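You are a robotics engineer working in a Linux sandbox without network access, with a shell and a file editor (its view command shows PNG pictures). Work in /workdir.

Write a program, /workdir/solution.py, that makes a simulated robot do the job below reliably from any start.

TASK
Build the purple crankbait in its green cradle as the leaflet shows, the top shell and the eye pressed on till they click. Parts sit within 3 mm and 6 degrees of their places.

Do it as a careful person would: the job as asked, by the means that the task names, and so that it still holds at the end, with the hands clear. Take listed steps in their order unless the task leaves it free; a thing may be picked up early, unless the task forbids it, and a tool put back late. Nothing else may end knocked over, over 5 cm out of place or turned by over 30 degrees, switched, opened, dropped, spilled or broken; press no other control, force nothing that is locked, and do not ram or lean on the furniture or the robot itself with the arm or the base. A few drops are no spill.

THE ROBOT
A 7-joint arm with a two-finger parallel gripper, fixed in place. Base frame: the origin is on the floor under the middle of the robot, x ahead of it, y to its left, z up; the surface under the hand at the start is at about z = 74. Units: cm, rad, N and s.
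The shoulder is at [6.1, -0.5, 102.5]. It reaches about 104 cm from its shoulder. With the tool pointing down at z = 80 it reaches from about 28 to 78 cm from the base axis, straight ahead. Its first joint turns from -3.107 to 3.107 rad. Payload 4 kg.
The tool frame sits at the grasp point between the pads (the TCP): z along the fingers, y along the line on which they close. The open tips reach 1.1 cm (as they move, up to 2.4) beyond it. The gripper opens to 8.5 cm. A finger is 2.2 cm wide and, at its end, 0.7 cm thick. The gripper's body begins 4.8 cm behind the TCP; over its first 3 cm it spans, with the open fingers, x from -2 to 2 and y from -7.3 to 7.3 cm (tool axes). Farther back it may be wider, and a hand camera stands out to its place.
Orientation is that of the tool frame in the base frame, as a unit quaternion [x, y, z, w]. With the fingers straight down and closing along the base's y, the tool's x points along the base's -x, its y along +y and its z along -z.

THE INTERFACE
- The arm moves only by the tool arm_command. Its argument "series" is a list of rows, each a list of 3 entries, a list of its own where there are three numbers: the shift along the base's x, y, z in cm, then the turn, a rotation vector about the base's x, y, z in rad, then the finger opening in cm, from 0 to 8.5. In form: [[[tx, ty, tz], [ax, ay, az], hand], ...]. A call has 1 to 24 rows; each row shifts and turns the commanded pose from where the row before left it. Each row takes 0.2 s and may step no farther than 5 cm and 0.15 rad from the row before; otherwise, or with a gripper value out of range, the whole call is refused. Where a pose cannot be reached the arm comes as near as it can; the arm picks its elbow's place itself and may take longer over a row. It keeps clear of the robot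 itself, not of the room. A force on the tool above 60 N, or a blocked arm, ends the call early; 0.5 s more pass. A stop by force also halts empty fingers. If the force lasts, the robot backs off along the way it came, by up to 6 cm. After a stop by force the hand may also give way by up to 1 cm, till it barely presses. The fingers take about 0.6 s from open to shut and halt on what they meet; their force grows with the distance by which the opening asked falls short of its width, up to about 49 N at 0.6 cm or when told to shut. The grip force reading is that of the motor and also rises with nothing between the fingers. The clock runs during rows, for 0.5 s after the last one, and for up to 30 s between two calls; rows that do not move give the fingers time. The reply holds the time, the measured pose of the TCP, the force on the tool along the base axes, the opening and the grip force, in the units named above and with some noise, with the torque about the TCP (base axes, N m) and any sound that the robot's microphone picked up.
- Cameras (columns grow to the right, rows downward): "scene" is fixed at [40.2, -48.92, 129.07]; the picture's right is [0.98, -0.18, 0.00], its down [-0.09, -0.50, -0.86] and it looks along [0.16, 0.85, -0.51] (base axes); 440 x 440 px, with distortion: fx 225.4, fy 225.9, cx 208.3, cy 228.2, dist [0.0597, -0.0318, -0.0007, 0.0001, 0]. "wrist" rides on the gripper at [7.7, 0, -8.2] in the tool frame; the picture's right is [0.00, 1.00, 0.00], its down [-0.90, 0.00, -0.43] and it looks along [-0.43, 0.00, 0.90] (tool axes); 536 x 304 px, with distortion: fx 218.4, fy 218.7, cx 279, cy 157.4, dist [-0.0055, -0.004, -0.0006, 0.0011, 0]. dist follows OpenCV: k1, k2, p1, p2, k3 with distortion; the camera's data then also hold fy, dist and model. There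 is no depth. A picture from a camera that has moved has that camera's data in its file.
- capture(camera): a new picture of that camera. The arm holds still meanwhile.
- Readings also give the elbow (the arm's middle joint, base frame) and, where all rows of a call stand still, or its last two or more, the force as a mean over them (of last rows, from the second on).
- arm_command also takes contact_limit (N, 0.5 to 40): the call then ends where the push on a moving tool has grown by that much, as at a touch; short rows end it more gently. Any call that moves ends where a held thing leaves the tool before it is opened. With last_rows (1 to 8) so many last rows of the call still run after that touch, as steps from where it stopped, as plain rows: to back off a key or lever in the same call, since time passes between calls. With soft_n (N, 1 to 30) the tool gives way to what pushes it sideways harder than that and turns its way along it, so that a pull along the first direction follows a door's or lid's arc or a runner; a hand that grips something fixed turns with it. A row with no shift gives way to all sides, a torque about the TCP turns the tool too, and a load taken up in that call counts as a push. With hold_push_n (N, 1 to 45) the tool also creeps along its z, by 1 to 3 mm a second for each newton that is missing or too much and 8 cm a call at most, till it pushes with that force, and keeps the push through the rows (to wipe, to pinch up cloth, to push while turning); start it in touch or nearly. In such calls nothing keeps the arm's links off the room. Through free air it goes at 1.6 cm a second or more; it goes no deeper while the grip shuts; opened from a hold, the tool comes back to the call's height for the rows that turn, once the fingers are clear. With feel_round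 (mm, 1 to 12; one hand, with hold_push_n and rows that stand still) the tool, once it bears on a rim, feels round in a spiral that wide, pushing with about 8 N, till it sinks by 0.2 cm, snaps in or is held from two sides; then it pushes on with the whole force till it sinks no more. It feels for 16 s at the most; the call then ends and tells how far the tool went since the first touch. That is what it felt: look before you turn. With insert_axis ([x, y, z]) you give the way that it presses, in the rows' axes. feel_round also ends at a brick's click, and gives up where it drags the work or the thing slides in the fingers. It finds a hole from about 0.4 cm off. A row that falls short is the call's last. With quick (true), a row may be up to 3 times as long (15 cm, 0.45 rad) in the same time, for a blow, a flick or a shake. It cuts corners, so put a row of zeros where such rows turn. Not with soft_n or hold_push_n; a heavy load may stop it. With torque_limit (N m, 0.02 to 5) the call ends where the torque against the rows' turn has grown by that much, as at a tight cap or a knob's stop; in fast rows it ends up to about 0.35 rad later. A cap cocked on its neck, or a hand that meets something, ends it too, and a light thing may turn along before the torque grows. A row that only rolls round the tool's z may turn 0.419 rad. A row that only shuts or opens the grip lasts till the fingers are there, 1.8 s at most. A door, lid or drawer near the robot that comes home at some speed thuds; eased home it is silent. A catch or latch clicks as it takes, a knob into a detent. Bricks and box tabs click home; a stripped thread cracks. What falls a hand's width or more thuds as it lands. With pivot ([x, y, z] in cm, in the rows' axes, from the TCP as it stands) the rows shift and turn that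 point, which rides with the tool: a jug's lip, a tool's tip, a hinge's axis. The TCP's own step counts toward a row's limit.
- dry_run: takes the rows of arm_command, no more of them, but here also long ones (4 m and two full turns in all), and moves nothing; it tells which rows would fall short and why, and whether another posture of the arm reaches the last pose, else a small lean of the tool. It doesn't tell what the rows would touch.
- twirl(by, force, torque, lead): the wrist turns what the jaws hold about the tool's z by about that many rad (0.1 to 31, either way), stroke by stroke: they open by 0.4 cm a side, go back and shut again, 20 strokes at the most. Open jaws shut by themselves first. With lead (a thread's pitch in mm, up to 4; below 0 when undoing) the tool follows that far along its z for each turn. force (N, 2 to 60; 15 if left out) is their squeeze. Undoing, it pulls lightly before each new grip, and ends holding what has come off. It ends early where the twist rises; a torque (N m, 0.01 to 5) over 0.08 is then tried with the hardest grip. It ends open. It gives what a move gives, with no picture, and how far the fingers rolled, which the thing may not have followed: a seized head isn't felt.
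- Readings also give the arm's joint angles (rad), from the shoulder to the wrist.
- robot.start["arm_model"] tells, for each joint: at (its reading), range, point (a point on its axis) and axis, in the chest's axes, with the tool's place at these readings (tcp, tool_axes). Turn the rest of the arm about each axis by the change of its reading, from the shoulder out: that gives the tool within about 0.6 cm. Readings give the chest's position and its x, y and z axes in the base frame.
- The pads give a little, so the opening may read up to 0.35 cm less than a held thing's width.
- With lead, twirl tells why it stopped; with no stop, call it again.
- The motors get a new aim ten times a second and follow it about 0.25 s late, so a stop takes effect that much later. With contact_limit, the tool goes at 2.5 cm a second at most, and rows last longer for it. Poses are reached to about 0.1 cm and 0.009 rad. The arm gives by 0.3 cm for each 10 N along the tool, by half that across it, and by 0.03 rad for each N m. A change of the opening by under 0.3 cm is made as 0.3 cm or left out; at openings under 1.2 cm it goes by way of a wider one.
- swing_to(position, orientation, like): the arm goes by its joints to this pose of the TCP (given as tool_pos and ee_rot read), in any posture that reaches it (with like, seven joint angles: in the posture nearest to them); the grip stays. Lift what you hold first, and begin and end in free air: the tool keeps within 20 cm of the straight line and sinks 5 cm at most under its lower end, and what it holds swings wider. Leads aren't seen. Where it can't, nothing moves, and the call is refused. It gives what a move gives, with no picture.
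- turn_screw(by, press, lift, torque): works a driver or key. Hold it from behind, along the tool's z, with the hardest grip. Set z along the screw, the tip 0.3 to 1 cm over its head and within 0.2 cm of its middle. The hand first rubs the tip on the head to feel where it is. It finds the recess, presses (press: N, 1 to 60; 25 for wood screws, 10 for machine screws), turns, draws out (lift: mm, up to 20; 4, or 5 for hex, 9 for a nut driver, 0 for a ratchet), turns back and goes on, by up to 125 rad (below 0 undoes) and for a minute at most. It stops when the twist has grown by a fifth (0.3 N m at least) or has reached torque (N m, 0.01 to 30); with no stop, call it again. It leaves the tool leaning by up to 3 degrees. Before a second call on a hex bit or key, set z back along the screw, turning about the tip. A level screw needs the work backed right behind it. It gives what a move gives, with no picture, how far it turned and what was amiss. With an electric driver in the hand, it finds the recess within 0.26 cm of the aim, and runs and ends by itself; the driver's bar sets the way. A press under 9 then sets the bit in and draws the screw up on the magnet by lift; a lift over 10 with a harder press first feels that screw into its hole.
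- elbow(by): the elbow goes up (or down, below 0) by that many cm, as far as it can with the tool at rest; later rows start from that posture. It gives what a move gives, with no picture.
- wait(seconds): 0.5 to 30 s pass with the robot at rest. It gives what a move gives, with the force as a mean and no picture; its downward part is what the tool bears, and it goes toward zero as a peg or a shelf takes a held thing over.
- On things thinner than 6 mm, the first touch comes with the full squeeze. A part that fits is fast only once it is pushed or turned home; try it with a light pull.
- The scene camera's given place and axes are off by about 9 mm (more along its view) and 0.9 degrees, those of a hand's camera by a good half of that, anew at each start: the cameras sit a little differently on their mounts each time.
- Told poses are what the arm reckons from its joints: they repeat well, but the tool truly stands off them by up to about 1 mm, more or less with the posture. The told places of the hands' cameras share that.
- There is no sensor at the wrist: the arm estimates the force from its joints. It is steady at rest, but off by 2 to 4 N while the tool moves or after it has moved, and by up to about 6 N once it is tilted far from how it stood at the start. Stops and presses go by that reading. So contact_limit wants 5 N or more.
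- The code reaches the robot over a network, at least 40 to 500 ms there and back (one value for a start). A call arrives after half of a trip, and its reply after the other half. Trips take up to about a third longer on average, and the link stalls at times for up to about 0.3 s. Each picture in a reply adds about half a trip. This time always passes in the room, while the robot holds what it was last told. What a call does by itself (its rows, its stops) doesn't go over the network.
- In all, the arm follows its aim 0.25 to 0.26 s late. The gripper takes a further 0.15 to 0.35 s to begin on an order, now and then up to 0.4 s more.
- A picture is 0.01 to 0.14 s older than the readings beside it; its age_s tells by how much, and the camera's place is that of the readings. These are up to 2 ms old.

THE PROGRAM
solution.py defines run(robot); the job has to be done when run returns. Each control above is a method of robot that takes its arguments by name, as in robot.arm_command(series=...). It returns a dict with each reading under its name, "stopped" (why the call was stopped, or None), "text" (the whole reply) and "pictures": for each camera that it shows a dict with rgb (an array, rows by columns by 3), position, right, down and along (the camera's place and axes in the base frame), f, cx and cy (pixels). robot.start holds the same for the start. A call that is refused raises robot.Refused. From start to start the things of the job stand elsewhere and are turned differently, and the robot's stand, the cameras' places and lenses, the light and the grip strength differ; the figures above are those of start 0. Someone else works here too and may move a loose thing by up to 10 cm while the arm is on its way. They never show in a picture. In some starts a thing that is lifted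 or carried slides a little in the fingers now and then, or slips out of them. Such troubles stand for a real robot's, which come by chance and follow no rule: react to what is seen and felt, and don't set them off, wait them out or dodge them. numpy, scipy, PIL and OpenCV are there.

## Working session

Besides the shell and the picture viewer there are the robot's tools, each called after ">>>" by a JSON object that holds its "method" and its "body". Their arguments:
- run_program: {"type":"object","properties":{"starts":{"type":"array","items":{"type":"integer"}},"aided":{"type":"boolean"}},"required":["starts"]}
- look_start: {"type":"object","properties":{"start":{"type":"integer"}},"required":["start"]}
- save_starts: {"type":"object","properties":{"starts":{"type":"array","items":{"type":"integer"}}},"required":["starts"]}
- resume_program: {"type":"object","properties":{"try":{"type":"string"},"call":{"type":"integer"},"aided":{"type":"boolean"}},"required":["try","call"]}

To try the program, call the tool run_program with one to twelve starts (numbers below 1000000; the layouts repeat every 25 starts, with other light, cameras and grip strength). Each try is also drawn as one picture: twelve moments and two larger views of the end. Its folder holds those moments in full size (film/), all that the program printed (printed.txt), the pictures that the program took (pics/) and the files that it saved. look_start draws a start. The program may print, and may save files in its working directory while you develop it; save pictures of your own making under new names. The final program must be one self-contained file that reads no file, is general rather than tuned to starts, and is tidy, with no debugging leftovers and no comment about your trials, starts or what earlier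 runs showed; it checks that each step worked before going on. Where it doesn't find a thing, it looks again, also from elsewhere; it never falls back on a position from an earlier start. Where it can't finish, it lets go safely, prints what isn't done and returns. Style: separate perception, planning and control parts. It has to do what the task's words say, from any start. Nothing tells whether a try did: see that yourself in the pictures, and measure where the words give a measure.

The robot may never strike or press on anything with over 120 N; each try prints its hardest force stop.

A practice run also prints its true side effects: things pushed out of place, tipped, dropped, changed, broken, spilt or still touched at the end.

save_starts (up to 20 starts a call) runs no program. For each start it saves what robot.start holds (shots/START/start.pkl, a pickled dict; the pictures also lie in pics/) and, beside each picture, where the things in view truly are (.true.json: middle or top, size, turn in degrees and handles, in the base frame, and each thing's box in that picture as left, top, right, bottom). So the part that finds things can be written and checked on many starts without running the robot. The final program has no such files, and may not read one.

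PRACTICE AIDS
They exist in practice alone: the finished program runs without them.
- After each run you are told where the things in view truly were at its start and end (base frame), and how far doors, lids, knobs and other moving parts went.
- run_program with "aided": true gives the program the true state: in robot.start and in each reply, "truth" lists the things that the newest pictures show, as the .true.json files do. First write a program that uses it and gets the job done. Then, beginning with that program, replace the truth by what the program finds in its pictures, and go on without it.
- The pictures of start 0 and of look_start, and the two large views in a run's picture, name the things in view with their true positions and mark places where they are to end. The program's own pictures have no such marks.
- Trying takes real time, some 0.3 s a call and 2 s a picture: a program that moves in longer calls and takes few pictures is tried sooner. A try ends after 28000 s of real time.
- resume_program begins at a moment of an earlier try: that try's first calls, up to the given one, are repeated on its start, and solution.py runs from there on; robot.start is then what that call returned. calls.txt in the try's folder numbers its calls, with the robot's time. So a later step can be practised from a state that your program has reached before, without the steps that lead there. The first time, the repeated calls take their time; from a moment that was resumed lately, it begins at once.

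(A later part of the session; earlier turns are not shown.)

View /tmp/v/a.png

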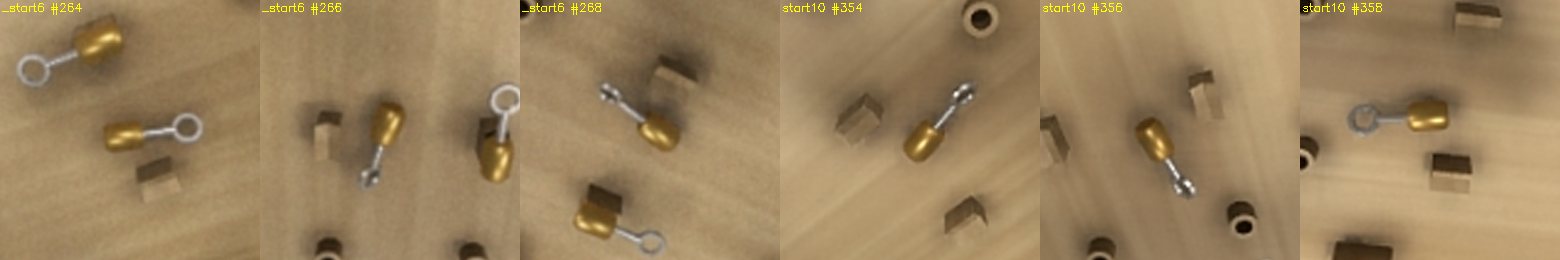

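```bash
cd /workdir && ls && wc -l src/*.py && cat dev/mk.sh && ls runs | tail -20
```

```text
dev
dump.py
pics
runs
shots
solution.py
src
start0
  144 src/10_geometry.py
  184 src/20_shapes.py
  208 src/30_vision.py
  143 src/35_search.py
  171 src/37_parts.py
  128 src/38_site.py
   87 src/40_kin.py
  185 src/45_plan.py
  161 src/60_arm.py
  153 src/65_eyes.py
  194 src/70_hands.py
  221 src/80_job.py
 1979 total
#!/bin/bash
cd /workdir; cat src/*.py dev/wrap.py $@ > solution.py; python -c "exec(open('solution.py').read())"
016_start1
017_start1
018_start1
019_start1
020_start1
021_start1
022_start0
022_start10
022_start11
022_start12
022_start13
022_start2
022_start4
022_start5
022_start6
022_start7
022_start8
022_start9
023_start1
024_start1
```

```bash
cd /workdir && cat src/10_geometry.py src/20_shapes.py
```

```text
"""Builds the rattling crankbait in its cradle, in the order of the leaflet.

The parts of this file: geometry, the shapes of the things, perception, planning, control
and the job itself. Lengths are in cm, angles in rad and forces in N.
"""
import cv2
import numpy as np
from scipy.interpolate import PchipInterpolator
from scipy.spatial.transform import Rotation


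class Trouble(Exception):
    """A step did not work out."""


class Missed(Trouble):
    """The fingers did not get hold of a thing."""


class Hopeless(Trouble):
    """There is no way left to finish the job."""


# ======================================================================================
# Geometry
# ======================================================================================

X, Y, Z = np.eye(3)
DEG = np.pi / 180


def unit(v):
    return v / np.maximum(np.linalg.norm(v, axis=-1, keepdims=True), 1e-9)


def turn(vector):
    return Rotation.from_rotvec(vector).as_matrix()


def turn_vector(matrix):
    return Rotation.from_matrix(matrix).as_rotvec()


def wrap(angle):
    return (angle + np.pi) % (2 * np.pi) - np.pi


def heading(v):
    return np.arctan2(v[1], v[0])


def level_distance(a, b):
    return np.linalg.norm((a - b)[..., :2], axis=-1)


def direction(angle):
    return np.array([np.cos(angle), np.sin(angle), 0.0])


class Pose:
    """A rigid frame: its origin p and its axes, the columns of R."""

    def __init__(self, p=(0, 0, 0), R=np.eye(3)):
        self.p = np.array(p, float)
        self.R = np.array(R, float)

    @staticmethod
    def level(x, y, z, yaw=0.0):
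        return Pose((x, y, z), turn(Z * yaw))

    def __mul__(self, other):
        return Pose(self.p + self.R @ other.p, self.R @ other.R)

    def __call__(self, points):
        return np.asarray(points, float) @ self.R.T + self.p

    def inverse(self):
        return Pose(-self.R.T @ self.p, self.R.T)

    def shifted(self, by):
        """Shifted along the outer axes."""
        return Pose(self.p + by, self.R)

    def nudged(self, step):
        """Shifted and turned along its own axes by six numbers."""
        return self * Pose(step[:3], turn(step[3:]))

    def step_to(self, other):
        """The six numbers that nudge this pose onto the other."""
        between = self.inverse() * other
        return np.r_[between.p, turn_vector(between.R)]

    def distance(self, other):
        return np.linalg.norm(self.p - other.p)

    def angle(self, other):
        return np.linalg.norm(turn_vector(self.R.T @ other.R))

    @property
    def yaw(self):
        return heading(self.R[:, 0])

    @property
    def tilt(self):
        return np.arccos(np.clip(self.R[2, 2], -1, 1))


def hand_axes(yaw, pitch=0.0, roll=0.0):
    """Axes of a tool that points down, its camera side (x) heading along yaw.

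    A positive pitch swings the fingertips toward the camera side.
    """
    return turn(Z * yaw) @ turn(X * roll) @ turn(-Y * pitch) @ np.diag([1.0, -1.0, -1.0])


def rectangle(x, y, length, width, radius=0.0):
    """Corners of a rectangle, anticlockwise, rounded if a radius is given."""
    corners = []
    for k, (sx, sy) in enumerate([(1, 1), (-1, 1), (-1, -1), (1, -1)]):
        centre = np.array([x + sx * (length / 2 - radius), y + sy * (width / 2 - radius)])
        for a in np.linspace(0, np.pi / 2, 4 if radius else 1) + k * np.pi / 2:
            corners.append(centre + radius * direction(a)[:2])
    return np.array(corners)


def circle(x, y, radius):
    return np.array([(x, y) + radius * direction(a)[:2] for a in np.arange(24) * np.pi / 12])


def at_height(outline, z):
    return np.c_[np.asarray(outline, float), np.full(len(outline), z)]


def box(xs, ys, zs):
    return np.array([(x, y, z) for x in xs for y in ys for z in zs], float)


def revolved(profile, axis):
    """Points on a round body, from (place along the axis, radius) pairs."""
    a, b = np.roll(axis, 1), np.roll(axis, 2)
    return np.array([axis * h + r * (a * np.cos(t) + b * np.sin(t))
                     for h, r in profile for t in np.arange(24) * np.pi / 12])


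# ======================================================================================
# Shapes of the things, each in its own frame
# ======================================================================================

class Outline:
    """The rim of a level face or mark; in its channel the inside is bright or dark."""

    def __init__(self, corners, z, channel, bright=True, spacing=0.25, closed=True):
        self.channel = channel
        corners = at_height(corners, z)
        self.points, self.tangents = along_edges(corners, spacing, closed)
        self.to_dark = np.cross(self.tangents, Z) * (1 if bright else -1)

    def seen_from(self, eye):
        return self.points, self.tangents, self.to_dark


class Silhouette:
    """The contour of a convex body, which depends on where it is seen from."""

    def __init__(self, cloud, channel, bright=True, spacing=0.25):
        self.cloud, self.channel, self.spacing = cloud, channel, spacing
        self.sign = 1 if bright else -1

    def seen_from(self, eye):
        middle = self.cloud.mean(0)
        rays = unit(self.cloud - eye)
        ahead = unit(rays.mean(0))
        side = unit(np.cross(ahead, np.eye(3)[np.argmin(abs(ahead))]))
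        flat = np.c_[rays @ side, rays @ np.cross(ahead, side)] / (rays @ ahead)[:, None]
        hull = cv2.convexHull(flat.astype(np.float32), returnPoints=False).ravel()
        points, tangents = along_edges(self.cloud[hull], self.spacing)
        outward = unit(np.cross(tangents, points - eye))
        outward *= np.sign(np.sum(outward * (points - middle), axis=1))[:, None]
        return points, tangents, outward * self.sign


class Crease:
    """A straight edge with a dark side."""

    def __init__(self, start, end, to_dark, channel, spacing=0.12):
        self.channel = channel
        self.points, self.tangents = along_edges(np.array([start, end], float), spacing, False)
        self.to_dark = np.tile(to_dark, (len(self.points), 1))

    def seen_from(self, eye):
        return self.points, self.tangents, self.to_dark


def along_edges(corners, spacing, closed=True):
    """Evenly spaced points on a chain of corners, with the chain's direction there."""
    chain = np.vstack([corners, corners[:1]]) if closed else corners
    sides = np.diff(chain, axis=0)
    ends = np.r_[0, np.cumsum(np.linalg.norm(sides, axis=1))]
    count = max(2, int(round(ends[-1] / spacing)))
    places = (np.arange(count) + 0.5) * ends[-1] / count
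    side = np.searchsorted(ends, places) - 1
    tangents = unit(sides[side])
    return chain[side] + tangents * (places - ends[side])[:, None], tangents


TABLE = 74.0
BOARD_TOP = 1.2

# The shells: x runs from nose to tail, the belly is at -y, z = 0 is the parting face.
SHELL_DEPTH = 1.4
half_width = PchipInterpolator(
    [-8.5, -8.45, -8.3, -8, -7.5, -7, -6, -5, -4, -3, -2, -1, 0, 1, 2, 3, 4, 5, 6, 7, 7.5, 8, 8.3, 8.45, 8.5],
    [0.3, 0.55, 0.84, 1.17, 1.52, 1.76, 2.11, 2.32, 2.45, 2.54, 2.57, 2.53, 2.47, 2.38, 2.25, 2.07, 1.87,
     1.66, 1.43, 1.19, 1.07, 0.89, 0.68, 0.48, 0.3])


def shell_outline(length=1.0, width=1.0):
    xs = 8.5 * np.sin(np.linspace(-np.pi / 2, np.pi / 2, 41))
    ys = half_width(xs)
    return np.r_[np.c_[xs, -ys], np.c_[xs, ys][::-1]] * [length, width]


SHELL_DOME = np.vstack([at_height(shell_outline(length, width), z) for z, length, width in
                        [(0, 1, 1), (0.5, 0.994, 0.955), (0.9, 0.981, 0.9), (1.2, 0.95, 0.8), (1.4, 0.91, 0.58)]])
BALLAST_POCKETS = [(-3.5, -1.31), (1.31, -1.155)]
BALL_POCKETS = [(-3.4, 1.1), (-1.4, 1.2), (0.6, 1.1)]
SWIVEL_POCKETS = [(-7.31, 0.2, np.pi), (-1.09, -1.36, -np.pi / 2), (7.22, 0.0, 0.0)]
LIP_SLOT = Pose.level(-5.55, -0.55, 0, -135 * DEG)
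EYE_HOLE = (-6.21, 0.21)
PINS = [(-5.3, 0.9), (4.2, 0)]
OPEN_SHELL_SOLIDS = [SHELL_DOME * [1, 1, -1]] + [at_height(circle(x, y, 0.25), 0.5) for x, y in PINS]

OPEN_SHELL_EDGES = (
    [Outline(shell_outline(), 0, "pale", spacing=0.35)]
    + [Outline(rectangle(x, y, 2.2, 1.29, 0.12), 0, "pale", False) for x, y in BALLAST_POCKETS]
    + [Outline(rectangle(x, y, 1.4, 1.4, 0.52), 0, "pale", False) for x, y in BALL_POCKETS]
    + [Outline(Pose.level(x, y, 0, a)(at_height(rectangle(0, 0, 1.37, 1.07, 0.12), 0))[:, :2],
               0, "pale", False, closed=False) for x, y, a in SWIVEL_POCKETS]
    + [Outline(LIP_SLOT(at_height(rectangle(0.85, 0, 1.7, 0.4), 0))[:, :2], 0, "pale", False, 0.15, False)])

STRIPES = [[(-2.96 + 1.765 * k, 1.05 - 0.11 * k), (-2.76 + 1.765 * k, -0.955 + 0.115 * k),
            (-2.10 + 1.765 * k, 1.02 - 0.11 * k)] for k in range(5)]
TOP_SHELL_EDGES = ([Silhouette(SHELL_DOME, "purple", spacing=0.3)]
                   + [Outline(stripe, SHELL_DEPTH, "purple", False, 0.2) for stripe in STRIPES]
                   + [Outline(circle(*EYE_HOLE, 0.29), SHELL_DEPTH, "purple", False, 0.07)])

# The cradle and the fittings board: z = 0 is the table.
CRADLE_PLATE = rectangle(0, 0, 25, 13)
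CRADLE_LABEL = rectangle(2.0, -5.2, 10.0, 1.3)
CRADLE_BLOCK = [(9.5, 3.4), (-9.5, 3.4), (-9.5, -0.15), (-4.0, -3.4), (9.5, -3.4)]
CRADLE_HOLLOW = [(-5.8, -2.28), (-2.5, -2.68), (1.6, -2.43), (5.5, -1.62), (8.58, -0.85), (8.58, 0.85),
                 (5.5, 1.62), (1.6, 2.43), (-2.5, 2.68), (-5.8, 2.28), (-7.6, 1.6), (-8.55, 0.78), (-8.55, -0.6)]
CRADLE_TOP = 2.4
CRADLE_SOLIDS = [at_height(CRADLE_PLATE, BOARD_TOP), at_height(CRADLE_BLOCK, CRADLE_TOP)]
SHELL_IN_CRADLE = Pose((0, 0, 3.2))
CRADLE_EDGES = [
    Outline([(-5.8, -2.33)] + CRADLE_BLOCK[3:] + CRADLE_BLOCK[:3], CRADLE_TOP, "light", True, 0.35, False),
    Outline(CRADLE_LABEL, BOARD_TOP, "light", spacing=0.3)]
HOLLOW_EDGES = [Outline(CRADLE_HOLLOW, CRADLE_TOP, "light", False, 0.3, False)]

BOARD_PLATE = rectangle(0, 0, 20, 22)
BOARD_LABEL = rectangle(0, -10.18, 9.0, 1.4)
BOARD_EDGES = [Silhouette(box((-10, 10), (-11, 11), (0, BOARD_TOP)), "yellow", spacing=0.6),
               Outline(BOARD_LABEL, BOARD_TOP, "pale", spacing=0.3)]
BALLAST_HOMES = [(x, 5, 2.65) for x in (-6, -1)]
BALL_HOMES = [(x, -7.2, 2.5) for x in (-6, -1, 4)]
SWIVEL_HOMES = [(x, -2.6, 2.55) for x in (-6, -1, 4)]
LIP_HOMES, EYE_HOMES = [(5.5, 6.9, 3.2)], [(8, -5, 2.4)]
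BOARD_SOLIDS = [at_height(BOARD_PLATE, BOARD_TOP)] + [
    at_height(rectangle(x, y, *size), top) for homes, size, top in
    [(BALLAST_HOMES, (0.6, 1.8), 2.1), (BALL_HOMES, (0.8, 0.8), 1.95), (SWIVEL_HOMES, (0.5, 1.1), 2.1),
     (LIP_HOMES, (1.2, 2.6), 2.1), (EYE_HOMES, (0.75, 2.0), 2.4)] for x, y, _ in homes]

# The fittings, upright as they sit in the lure; the origin is where they are gripped.
BALLAST_BODY = revolved([(-1, 0.55), (1, 0.55)], X)
BALL_BODY = revolved([0.6 * direction(a)[:2] for a in np.linspace(0.1, np.pi - 0.1, 10)], Z)
SWIVEL_BARREL = revolved([(-0.62, 0.45), (0.45, 0.45), (0.62, 0.35)], X)
SWIVEL_SHANK = revolved([(0.7, 0.12), (1.5, 0.12)], X)
SWIVEL_RING = at_height(circle(2.0, 0, 0.48), 0)
LIP_TAB = box((-3.9, -1.8), (-0.15, 0.15), (-0.8, 0.8))
LIP_BLADE = np.vstack([box((x,), (-0.15, 0.15), (-z, z)) for x, z in [(-1.8, 1.3), (-1.35, 2), (1.5, 2), (2.5, 0.8)]])
LIP_ENDS, LIP_LENGTH = Pose.level(-0.7, 0, 0, np.pi / 2), 6.4
EYE_HEAD = revolved([(0, 0.65), (0.25, 0.65), (0.5, 0.35)], Z)
EYE_PUPIL = at_height(circle(0, 0, 0.32), 0.5)
EYE_PEG = revolved([(-0.6, 0.2), (0, 0.2)], Z)

# The hand, in the tool frame.
FINGER_HALF_WIDTH = 1.1
FINGER_THICKNESS = 0.7
WIDE_OPEN = 8.5
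HAND_BODY = np.vstack([box((-1.5, 0, 1.5), np.linspace(-5, 5, 11), (-1.5,)),
                       box((-2, 0, 2), np.linspace(-7.3, 7.3, 15), (-3.2, -4.8)),
                       box((6, 7.2, 8.4, 9.6), np.linspace(-4.5, 4.5, 10), (-7.3,))])


def tip_reach(gap):
    """How far the fingertips stand out beyond the tool's origin at an opening."""
    return np.interp(gap, [1.2, 2, 3, 4, 5, 6, 7, 8.5], [2.4, 2.38, 2.32, 2.22, 2.07, 1.87, 1.61, 1.06])


def fingertip_sweep(width, opening):
    """Points over which the fingertips pass as they shut from an opening on a width."""
    ys = np.linspace(width / 2 + 0.05, opening / 2 + FINGER_THICKNESS + 0.05, 7)
    return box(np.linspace(-FINGER_HALF_WIDTH, FINGER_HALF_WIDTH, 9), np.r_[ys, -ys], (tip_reach(width),))


def finger_edges(gap):
    """The edges of the two pads that the hand camera sees against the table."""
    tip, edges = tip_reach(gap), []
    for side in (-1, 1):
        y = side * gap / 2
        edges += [Crease((-0.8, y, tip), (0.8, y, tip), -Z, "light"),
                  Crease((-FINGER_HALF_WIDTH, y, tip - 0.3), (-FINGER_HALF_WIDTH, y, tip - 3.2), X, "light")]
    return edges


def finger_bodies(gap):
    """Boxes that hold the pads and their links."""
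    tip, bodies = tip_reach(gap), []
    for side in (-1, 1):
        inner = side * gap / 2
        bodies += [np.vstack([box((-1.1, 1.1), (inner, inner + side * 0.75), (tip, tip - 3.8)),
                              box((-0.8, 0.8), (inner + side * 1.5,), (tip - 2.0, tip - 3.8))]),
                   box((-1.5, 1.5), (inner + side * 0.3, inner + side * 3.6), (tip - 3.9, tip - 5.5)),
                   box((-2.0, 2.0), (side * 2.0, side * 7.3), (tip - 5.6, tip - 7.0))]
    return bodies
```

```bash
cd /workdir && cat src/30_vision.py src/35_search.py
```

```text
# ======================================================================================
# Perception
# ======================================================================================

CHANNELS = {"light": (0.3, 0.55, 0.15), "pale": (0.1, 0.4, 0.5), "purple": (0, -1, 1),
            "yellow": (0.5, 0.5, -1), "red": (1, -1, 0), "lime": (-0.5, 1.5, -1)}


def told_camera(picture):
    u, _, vt = np.linalg.svd(np.array([picture[k] for k in ("right", "down", "along")], float).T)
    return Pose(picture["position"], u @ vt)


class View:
    """A picture with its camera; the hand camera is placed by the tool's pose and its mount."""

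    def __init__(self, picture, white, tool=None, mount=None, gap=WIDE_OPEN):
        self.rgb = np.asarray(picture["rgb"], np.float32)[..., :3] / np.float32(white)
        self.camera = told_camera(picture) if tool is None else tool * mount
        self.focal = np.array([picture["f"], picture.get("fy", picture["f"])], float)
        self.centre = np.array([picture["cx"], picture["cy"]], float)
        self.distortion = np.array(picture.get("dist", np.zeros(5)), float)
        self.tool, self.gap = tool, gap
        self._images = {}
        self.clear = np.ones(self.rgb.shape[:2], np.uint8)
        if tool is not None:
            for body in finger_bodies(gap):
                self.hide(tool(body))

    def hide(self, cloud, margin=2):
        """Leaves the picture of a convex body out of all later measurements."""
        hull = cv2.convexHull(np.round(self.project(cloud)).clip(-5000, 5000).astype(np.int32))
        cv2.fillConvexPoly(self.clear, hull, 0)
        cv2.polylines(self.clear, [hull], True, 0, 2 * margin - 1)

    def project(self, points, camera=None):
        camera = camera or self.camera
        local = (np.asarray(points, float) - camera.p) @ camera.R
        depth = np.maximum(local[..., 2], 0.05)
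        x, y = local[..., 0] / depth, local[..., 1] / depth
        k1, k2, p1, p2 = self.distortion[:4]
        r = np.minimum(x * x + y * y, 2.5)
        near_x, near_y = np.clip(x, -2, 2), np.clip(y, -2, 2)
        radial = 1 + k1 * r + k2 * r * r
        bent = np.stack([x * radial + 2 * p1 * near_x * near_y + p2 * (r + 2 * near_x ** 2),
                         y * radial + 2 * p2 * near_x * near_y + p1 * (r + 2 * near_y ** 2)], -1)
        return bent * self.focal + self.centre

    def project_edge(self, pose, points, tangents, to_dark):
        """The pixels of edge points, with the edge's direction and the way to its dark side there."""
        pixels = self.project(pose(points))
        along = unit(self.project(pose(points + 0.02 * tangents)) - pixels)
        normals = np.c_[-along[:, 1], along[:, 0]]
        normals *= np.sign(np.sum(normals * (self.project(pose(points + 0.02 * to_dark)) - pixels), 1))[:, None]
        return pixels, along, normals

    def _image(self, key, make):
        if key not in self._images:
            self._images[key] = make()
        return self._images[key]

    def channel(self, name):
        return self._image(("channel", name), lambda: self.rgb @ np.float32(CHANNELS[name]))

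    def likeness(self, colour):
        return self._image(("colour", colour), lambda: np.float32(likeness(self.rgb, colour)))

    def slopes(self):
        """How the logarithm of the colour changes along the columns and along the rows."""
        return self._image("slopes", lambda: np.gradient(np.log(cv2.GaussianBlur(self.rgb, (0, 0), 0.8) + 15),
                                                         axis=(1, 0)))

    def shows(self, pixels):
        """Which pixels lie in the picture and are not hidden."""
        height, width = self.clear.shape
        u, v = np.moveaxis(np.round(np.clip(pixels, -9, 9999)).astype(int), -1, 0)
        inside = (u > 0) & (u < width - 1) & (v > 0) & (v < height - 1)
        return inside & (self.clear[v.clip(0, height - 1), u.clip(0, width - 1)] > 0)


def sample(image, pixels):
    pixels = np.clip(pixels, -99, 9999).astype(np.float32)
    return cv2.remap(image, pixels[..., 0], pixels[..., 1], cv2.INTER_LINEAR, borderMode=cv2.BORDER_REPLICATE)


class EdgeMatches:
    """Where a view shows the edges of a shape, searched across each edge within a reach in pixels."""

    STEP = 0.5
    LEAST_CONTRAST = 5.0

    def __init__(self, view, edges, pose, reach, masked=True):
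        eye = pose.inverse()(view.camera.p)
        found = [self._search(view, edge, pose, eye, reach, masked) for edge in edges]
        self.points, self.normals, self.pixels, self.weights = (np.concatenate(part) for part in zip(*found))
        self.view = view

    def _search(self, view, edge, pose, eye, reach, masked):
        points, tangents, to_dark = edge.seen_from(eye)
        pixels, along, normals = view.project_edge(pose, points, tangents, to_dark)
        if masked:
            shown = view.shows(pixels + 1.5 * normals) & view.shows(pixels - 1.5 * normals)
            points, pixels, along, normals = points[shown], pixels[shown], along[shown], normals[shown]
        if not len(points):
            return points, normals, pixels, np.zeros(0)
        offsets = np.arange(-reach - 2, reach + 2.01, self.STEP)
        line = pixels[:, None] + offsets[None, :, None] * normals[:, None]
        image = view.channel(edge.channel)
        profile = sum(sample(image, line + k * along[:, None]) for k in (-1, 0, 1)) / 3
        contrast = self._drop(profile)[:, 1:-1]
        # A lens blurs light, not picture values: brightness edges are located with the gamma undone.
        drop = self._drop(profile ** 2.2 if edge.channel in ("light", "pale") else profile)
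        before, here, after, offsets = drop[:, :-2], drop[:, 1:-1], drop[:, 2:], offsets[3:-3]
        peaks = (here >= before) & (here > after) & (contrast > self.LEAST_CONTRAST)
        if masked:
            peaks &= view.shows(line)[:, 3:-3]
        merit = peaks * np.sqrt(np.maximum(contrast, 0)) * np.exp(-0.5 * (offsets / reach) ** 2)
        pick = np.arange(len(points)), merit.argmax(1)
        a, b, c = before[pick], here[pick], after[pick]
        shift = offsets[pick[1]] + self.STEP * np.clip(0.5 * (a - c) / np.minimum(a - 2 * b + c, -1e-3), -1, 1)
        weights = peaks[pick] * np.clip(contrast[pick] / 20, 0, 1)
        return points, normals, pixels + shift[:, None] * normals, weights

    @staticmethod
    def _drop(profile):
        return (profile[:, :-4] + profile[:, 1:-3] - profile[:, 3:-1] - profile[:, 4:]) / 1.5

    def misses(self, pose, camera=None):
        """How far, in pixels, each edge point of the shape at a pose is from its match."""
        return np.sum((self.view.project(pose(self.points), camera) - self.pixels) * self.normals, axis=1)


EDGE_NOISE = 0.6


def robust_solve(misses, weights, start, spread, tolerance):
    """The numbers, expected within a spread round zero, that best remove the misses."""
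    x, spread = np.array(start, float), np.array(spread, float)
    free = np.flatnonzero(spread > 0)
    base = misses(x)
    slopes = np.array([(misses(x + 1e-4 * np.eye(len(x))[k]) - base) / 1e-4 for k in free]).T
    step = np.zeros(len(free))
    for _ in range(5):
        trust = weights / (1 + ((base + slopes @ step) / tolerance) ** 2) ** 2 / EDGE_NOISE ** 2
        normal = slopes.T @ (slopes * trust[:, None]) + np.diag(spread[free] ** -2.0)
        step = -np.linalg.solve(normal, slopes.T @ (trust * base) + x[free] / spread[free] ** 2)
    x[free] += step
    return x


class Fit:
    """A measured pose, the number of edge points in view and the share of them that agree."""

    def __init__(self, pose, matches):
        self.pose = pose
        agree = np.concatenate([(abs(m.misses(pose)) < 1.0) & (m.weights > 0) for m in matches])
        self.count = len(agree)
        self.share = float(agree.mean()) if len(agree) else 0.0
        self.merit = self.share * min(self.count, 120)

    def good(self, share=0.6, count=40):
        return self.share >= share and self.count >= count


def narrowing(reach):
    reaches = [reach]
    while reaches[-1] > 2:
        reaches.append(max(2, round(reaches[-1] * 0.65)))
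    return reaches + [2]


def fit_pose(views, edges, guess, spread, reach=6):
    """Moves a shape from a guess, within a spread for each of its six freedoms, onto its edges."""
    x = np.zeros(6)
    for r in narrowing(reach):
        matches = [EdgeMatches(view, edges, guess.nudged(x), r) for view in views]
        weights = np.concatenate([m.weights for m in matches])
        if np.count_nonzero(weights) < 4:
            break

        def misses(step):
            pose = guess.nudged(step)
            return np.concatenate([m.misses(pose) for m in matches])

        x = robust_solve(misses, weights, x, spread, 0.6 * r)
    return Fit(guess.nudged(x), matches)


def calibrate_mount(views, mount, cradle):
    """How the hand camera truly sits, from views of the cradle and of the fingers in them."""
    edges = CRADLE_EDGES + HOLLOW_EDGES
    x = np.zeros(12)
    spread = [0.6] * 3 + [0.015] * 3 + [2, 2, 0.3, 0.004, 0.004, 0.1]
    for reach in (14, 10, 7, 5, 3, 2, 2):
        matches = [EdgeMatches(view, edges, cradle.nudged(x[6:]), reach) for view in views]
        fingers = [EdgeMatches(view, finger_edges(view.gap), view.tool, reach, masked=False) for view in views]

        def misses(values):
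            on_tool, pose = mount.nudged(values[:6]), cradle.nudged(values[6:])
            return np.concatenate([m.misses(pose, m.view.tool * on_tool) for m in matches]
                                  + [m.misses(m.view.tool, m.view.tool * on_tool) for m in fingers])

        x = robust_solve(misses, np.concatenate([m.weights for m in matches + fingers]), x, spread, 0.6 * reach)
        for view in views:
            view.camera = view.tool * mount.nudged(x[:6])
    return mount.nudged(x[:6]), Fit(cradle.nudged(x[6:]), matches)


def white_point(picture):
    """The colour cast of a picture, taken from its grey table and scaled to a standard brightness."""
    rgb = cv2.blur(np.asarray(picture["rgb"], np.float32)[..., :3], (5, 5))[::3, ::3].reshape(-1, 3)
    logs = np.log(rgb[(rgb.min(1) > 40) & (rgb.max(1) < 250)])
    if len(logs) < 100:
        return np.ones(3)
    tints, cast = logs - logs.mean(1, keepdims=True), np.zeros(3)
    for radius in (0.2, 0.12, 0.08, 0.06):
        weights = np.exp(-np.sum((tints - cast) ** 2, axis=1) / radius ** 2) + 1e-12
        cast = weights @ tints / weights.sum()
    return np.exp(cast + weights @ logs.mean(1) / weights.sum()) / 110


def ramp(value, low, high):
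    return np.clip((value - low) / (high - low), 0, 1)


def likeness(rgb, colour):
    """From 0 to 1, how much pixels look like a colour."""
    r, g, b = np.moveaxis(np.log(rgb + 8), -1, 0)
    if colour == "green":
        return ramp(g - r, 0.07, 0.17) * ramp(g - b, 0.02, 0.1)
    if colour == "wood":
        return ramp(r - b, 0.18, 0.35) * ramp(r - g, 0.04, 0.1) * ramp(r - g, 0.6, 0.45)
    if colour == "purple":
        return ramp(b - g, 0.2, 0.4) * ramp(r - g, 0.0, 0.1)
    if colour == "lime":
        return ramp(g - b, 0.4, 0.65) * ramp(r - g, 0.18, 0.11) * ramp(r - g, -0.25, -0.15)
    if colour == "red":
        return ramp(r - g, 0.35, 0.6) * ramp(abs(g - b), 0.3, 0.2)
    if colour == "brass":
        return ramp(g - b, 0.38, 0.56) * ramp(r - g, 0.08, 0.15) * ramp(r - g, 0.45, 0.35)
    if colour == "black":
        return ramp(r, np.log(110), np.log(75))
    grey = ramp(abs(r - b - 0.05), 0.32, 0.2) * ramp(abs(g - r), 0.16, 0.08)
    if colour == "table":
        return ramp(abs(g - np.log(110)), 0.55, 0.45) * grey
    if colour == "lead":
        return ramp(g, np.log(150), np.log(110)) * ramp(g - b, 0.09, 0.04) * grey
    if colour == "steel":
        return ramp(g, np.log(60), np.log(100)) * grey
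    return ramp(g, np.log(85), np.log(175)) * grey


class PlanView:
    """A view redrawn as seen from straight above, true at one height."""

    def __init__(self, view, centre, radius, z, cell):
        self.origin, self.z, self.cell = np.asarray(centre)[:2] - radius, z, cell
        steps = np.arange(0, 2 * radius, cell)
        xs, ys = np.meshgrid(self.origin[0] + steps, self.origin[1] + steps)
        pixels = view.project(np.dstack([xs, ys, np.full(xs.shape, z)]))
        self.rgb, self.shown = sample(view.rgb, pixels), view.shows(pixels)

    def matches(self, pattern, count=3, turns=60):
        """The best separate (score, level pose) pairs for a pattern.

        A pattern is a list of (colour, outline, cut-out or None, weight): the score is the
        weighted sum of the colour's mean likeness in these areas.
        """
        radius = max(np.linalg.norm(outline, axis=1).max() for _, outline, _, _ in pattern)
        half = int(radius / self.cell) + 2
        maps = {colour: ((likeness(self.rgb, colour) - 0.4) * self.shown).astype(np.float32)
                for colour, *_ in pattern}
        best, best_yaw = np.full(self.shown.shape, -9.0), np.zeros(self.shown.shape)
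        for yaw in np.arange(turns) * 2 * np.pi / turns:
            score = sum(cv2.filter2D(image, -1, self._kernel(pattern, colour, yaw, half),
                                     borderType=cv2.BORDER_CONSTANT) for colour, image in maps.items())
            best_yaw[score > best] = yaw
            best = np.maximum(best, score)
        found = []
        for _ in range(count):
            row, column = np.unravel_index(best.argmax(), best.shape)
            x, y = self.origin + self.cell * np.array([column, row])
            found.append((best[row, column], Pose.level(x, y, self.z, best_yaw[row, column])))
            cv2.circle(best, (int(column), int(row)), int(0.6 * half), -9.0, -1)
        return found

    def _kernel(self, pattern, wanted, yaw, half):
        kernel = np.zeros((2 * half + 1, 2 * half + 1), np.float32)
        for colour, outline, cut_out, weight in pattern:
            if colour != wanted:
                continue
            area = np.zeros_like(kernel)
            for corners, value in ((outline, 1.0), (cut_out, 0.0)):
                if corners is not None:
                    cells = np.asarray(corners) @ turn(Z * yaw)[:2, :2].T / self.cell + half
                    cv2.fillPoly(area, [np.round(cells * 16).astype(np.int32)], value, cv2.LINE_8, 4)
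            kernel += weight * area / max(area.sum(), 1)
        return kernel


class Thing:
    """One of the big things, and what it takes to find it: a plan pattern at a height, and edges to fit."""

    def __init__(self, name, pattern, pattern_z, frame_z, edges, solids, spread,
                 turns=(0, np.pi), cell=0.3, search_radius=40, least_share=0.6):
        self.name, self.pattern, self.edges, self.solids, self.spread = name, pattern, edges, solids, spread
        self.pattern_z, self.frame_z, self.turns, self.cell = pattern_z, frame_z, turns, cell
        self.search_radius, self.least_share = search_radius, least_share

    def guesses(self, view, centre, radius, count=3):
        plan = PlanView(view, centre, radius, TABLE + self.pattern_z, self.cell)
        return [(score, pose.shifted(Z * (self.frame_z - self.pattern_z)))
                for score, pose in plan.matches(self.pattern, count) if score > 0.25]

    def candidates(self, view, centre, radius):
        """Fits at the likely places within a radius of a centre."""
        return [max((self.fit([view], pose * Pose.level(0, 0, 0, extra), 1.0) for extra in self.turns),
                    key=lambda fit: fit.share) for _, pose in self.guesses(view, centre, radius)]

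    def fit(self, views, guess, reach=0.5, spread=None):
        """Fits the edges, which may lie up to a reach in cm off the guess."""
        pixels = reach * views[-1].focal[0] / views[-1].camera.distance(guess)
        return fit_pose(views, self.edges, guess, spread or self.spread, int(np.clip(pixels, 3, 14)))


# How far a thing may be from a guess, along and about its own axes.
SETTLED = [1, 1, 0.04, 0.002, 0.002, 0.1]
STANDING = [2, 2, 0.15, 0.003, 0.003, 0.15]
LYING = [2, 2, 1.0, 0.15, 0.15, 0.15]
JUST_GRIPPED = [0.5, 0.3, 0.4, 0.1, 0.1, 0.15]
IN_FINGERS = [0.5, 0.2, 0.3, 0.03, 0.1, 0.1]

CRADLE = Thing("cradle",
               [("green", CRADLE_PLATE, CRADLE_LABEL, 1.0), ("green", CRADLE_LABEL, None, -0.2),
                ("green", rectangle(0, 0, 30, 18), CRADLE_PLATE, -0.8)],
               BOARD_TOP, 0, CRADLE_EDGES + HOLLOW_EDGES, CRADLE_SOLIDS, STANDING,
               cell=0.5, search_radius=30, least_share=0.45)
BOARD = Thing("fittings board",
              [("wood", BOARD_PLATE, BOARD_LABEL, 1.0), ("wood", BOARD_LABEL, None, -0.2),
               ("wood", rectangle(0, 0, 25, 27), BOARD_PLATE, -0.8)],
              BOARD_TOP, 0, BOARD_EDGES, BOARD_SOLIDS, STANDING, np.arange(4) * np.pi / 2, cell=0.5, search_radius=30)
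OPEN_SHELL = Thing("open shell",
                   [("white", shell_outline(), None, 2.0), ("white", shell_outline(1.12, 1.4), shell_outline(), -1.2)]
                   + [("white", rectangle(x, y, 1.8, 0.9), None, -0.22) for x, y in BALLAST_POCKETS]
                   + [("white", rectangle(x, y, 0.9, 0.9), None, -0.12) for x, y in BALL_POCKETS],
                   3.0, 3.0, OPEN_SHELL_EDGES, OPEN_SHELL_SOLIDS, LYING)
TOP_SHELL = Thing("top shell",
                  [("purple", shell_outline(), None, 1.0), ("purple", shell_outline(1.2, 1.6), shell_outline(), -1.0)],
                  2.4, 1.6, TOP_SHELL_EDGES, [SHELL_DOME], LYING)
```

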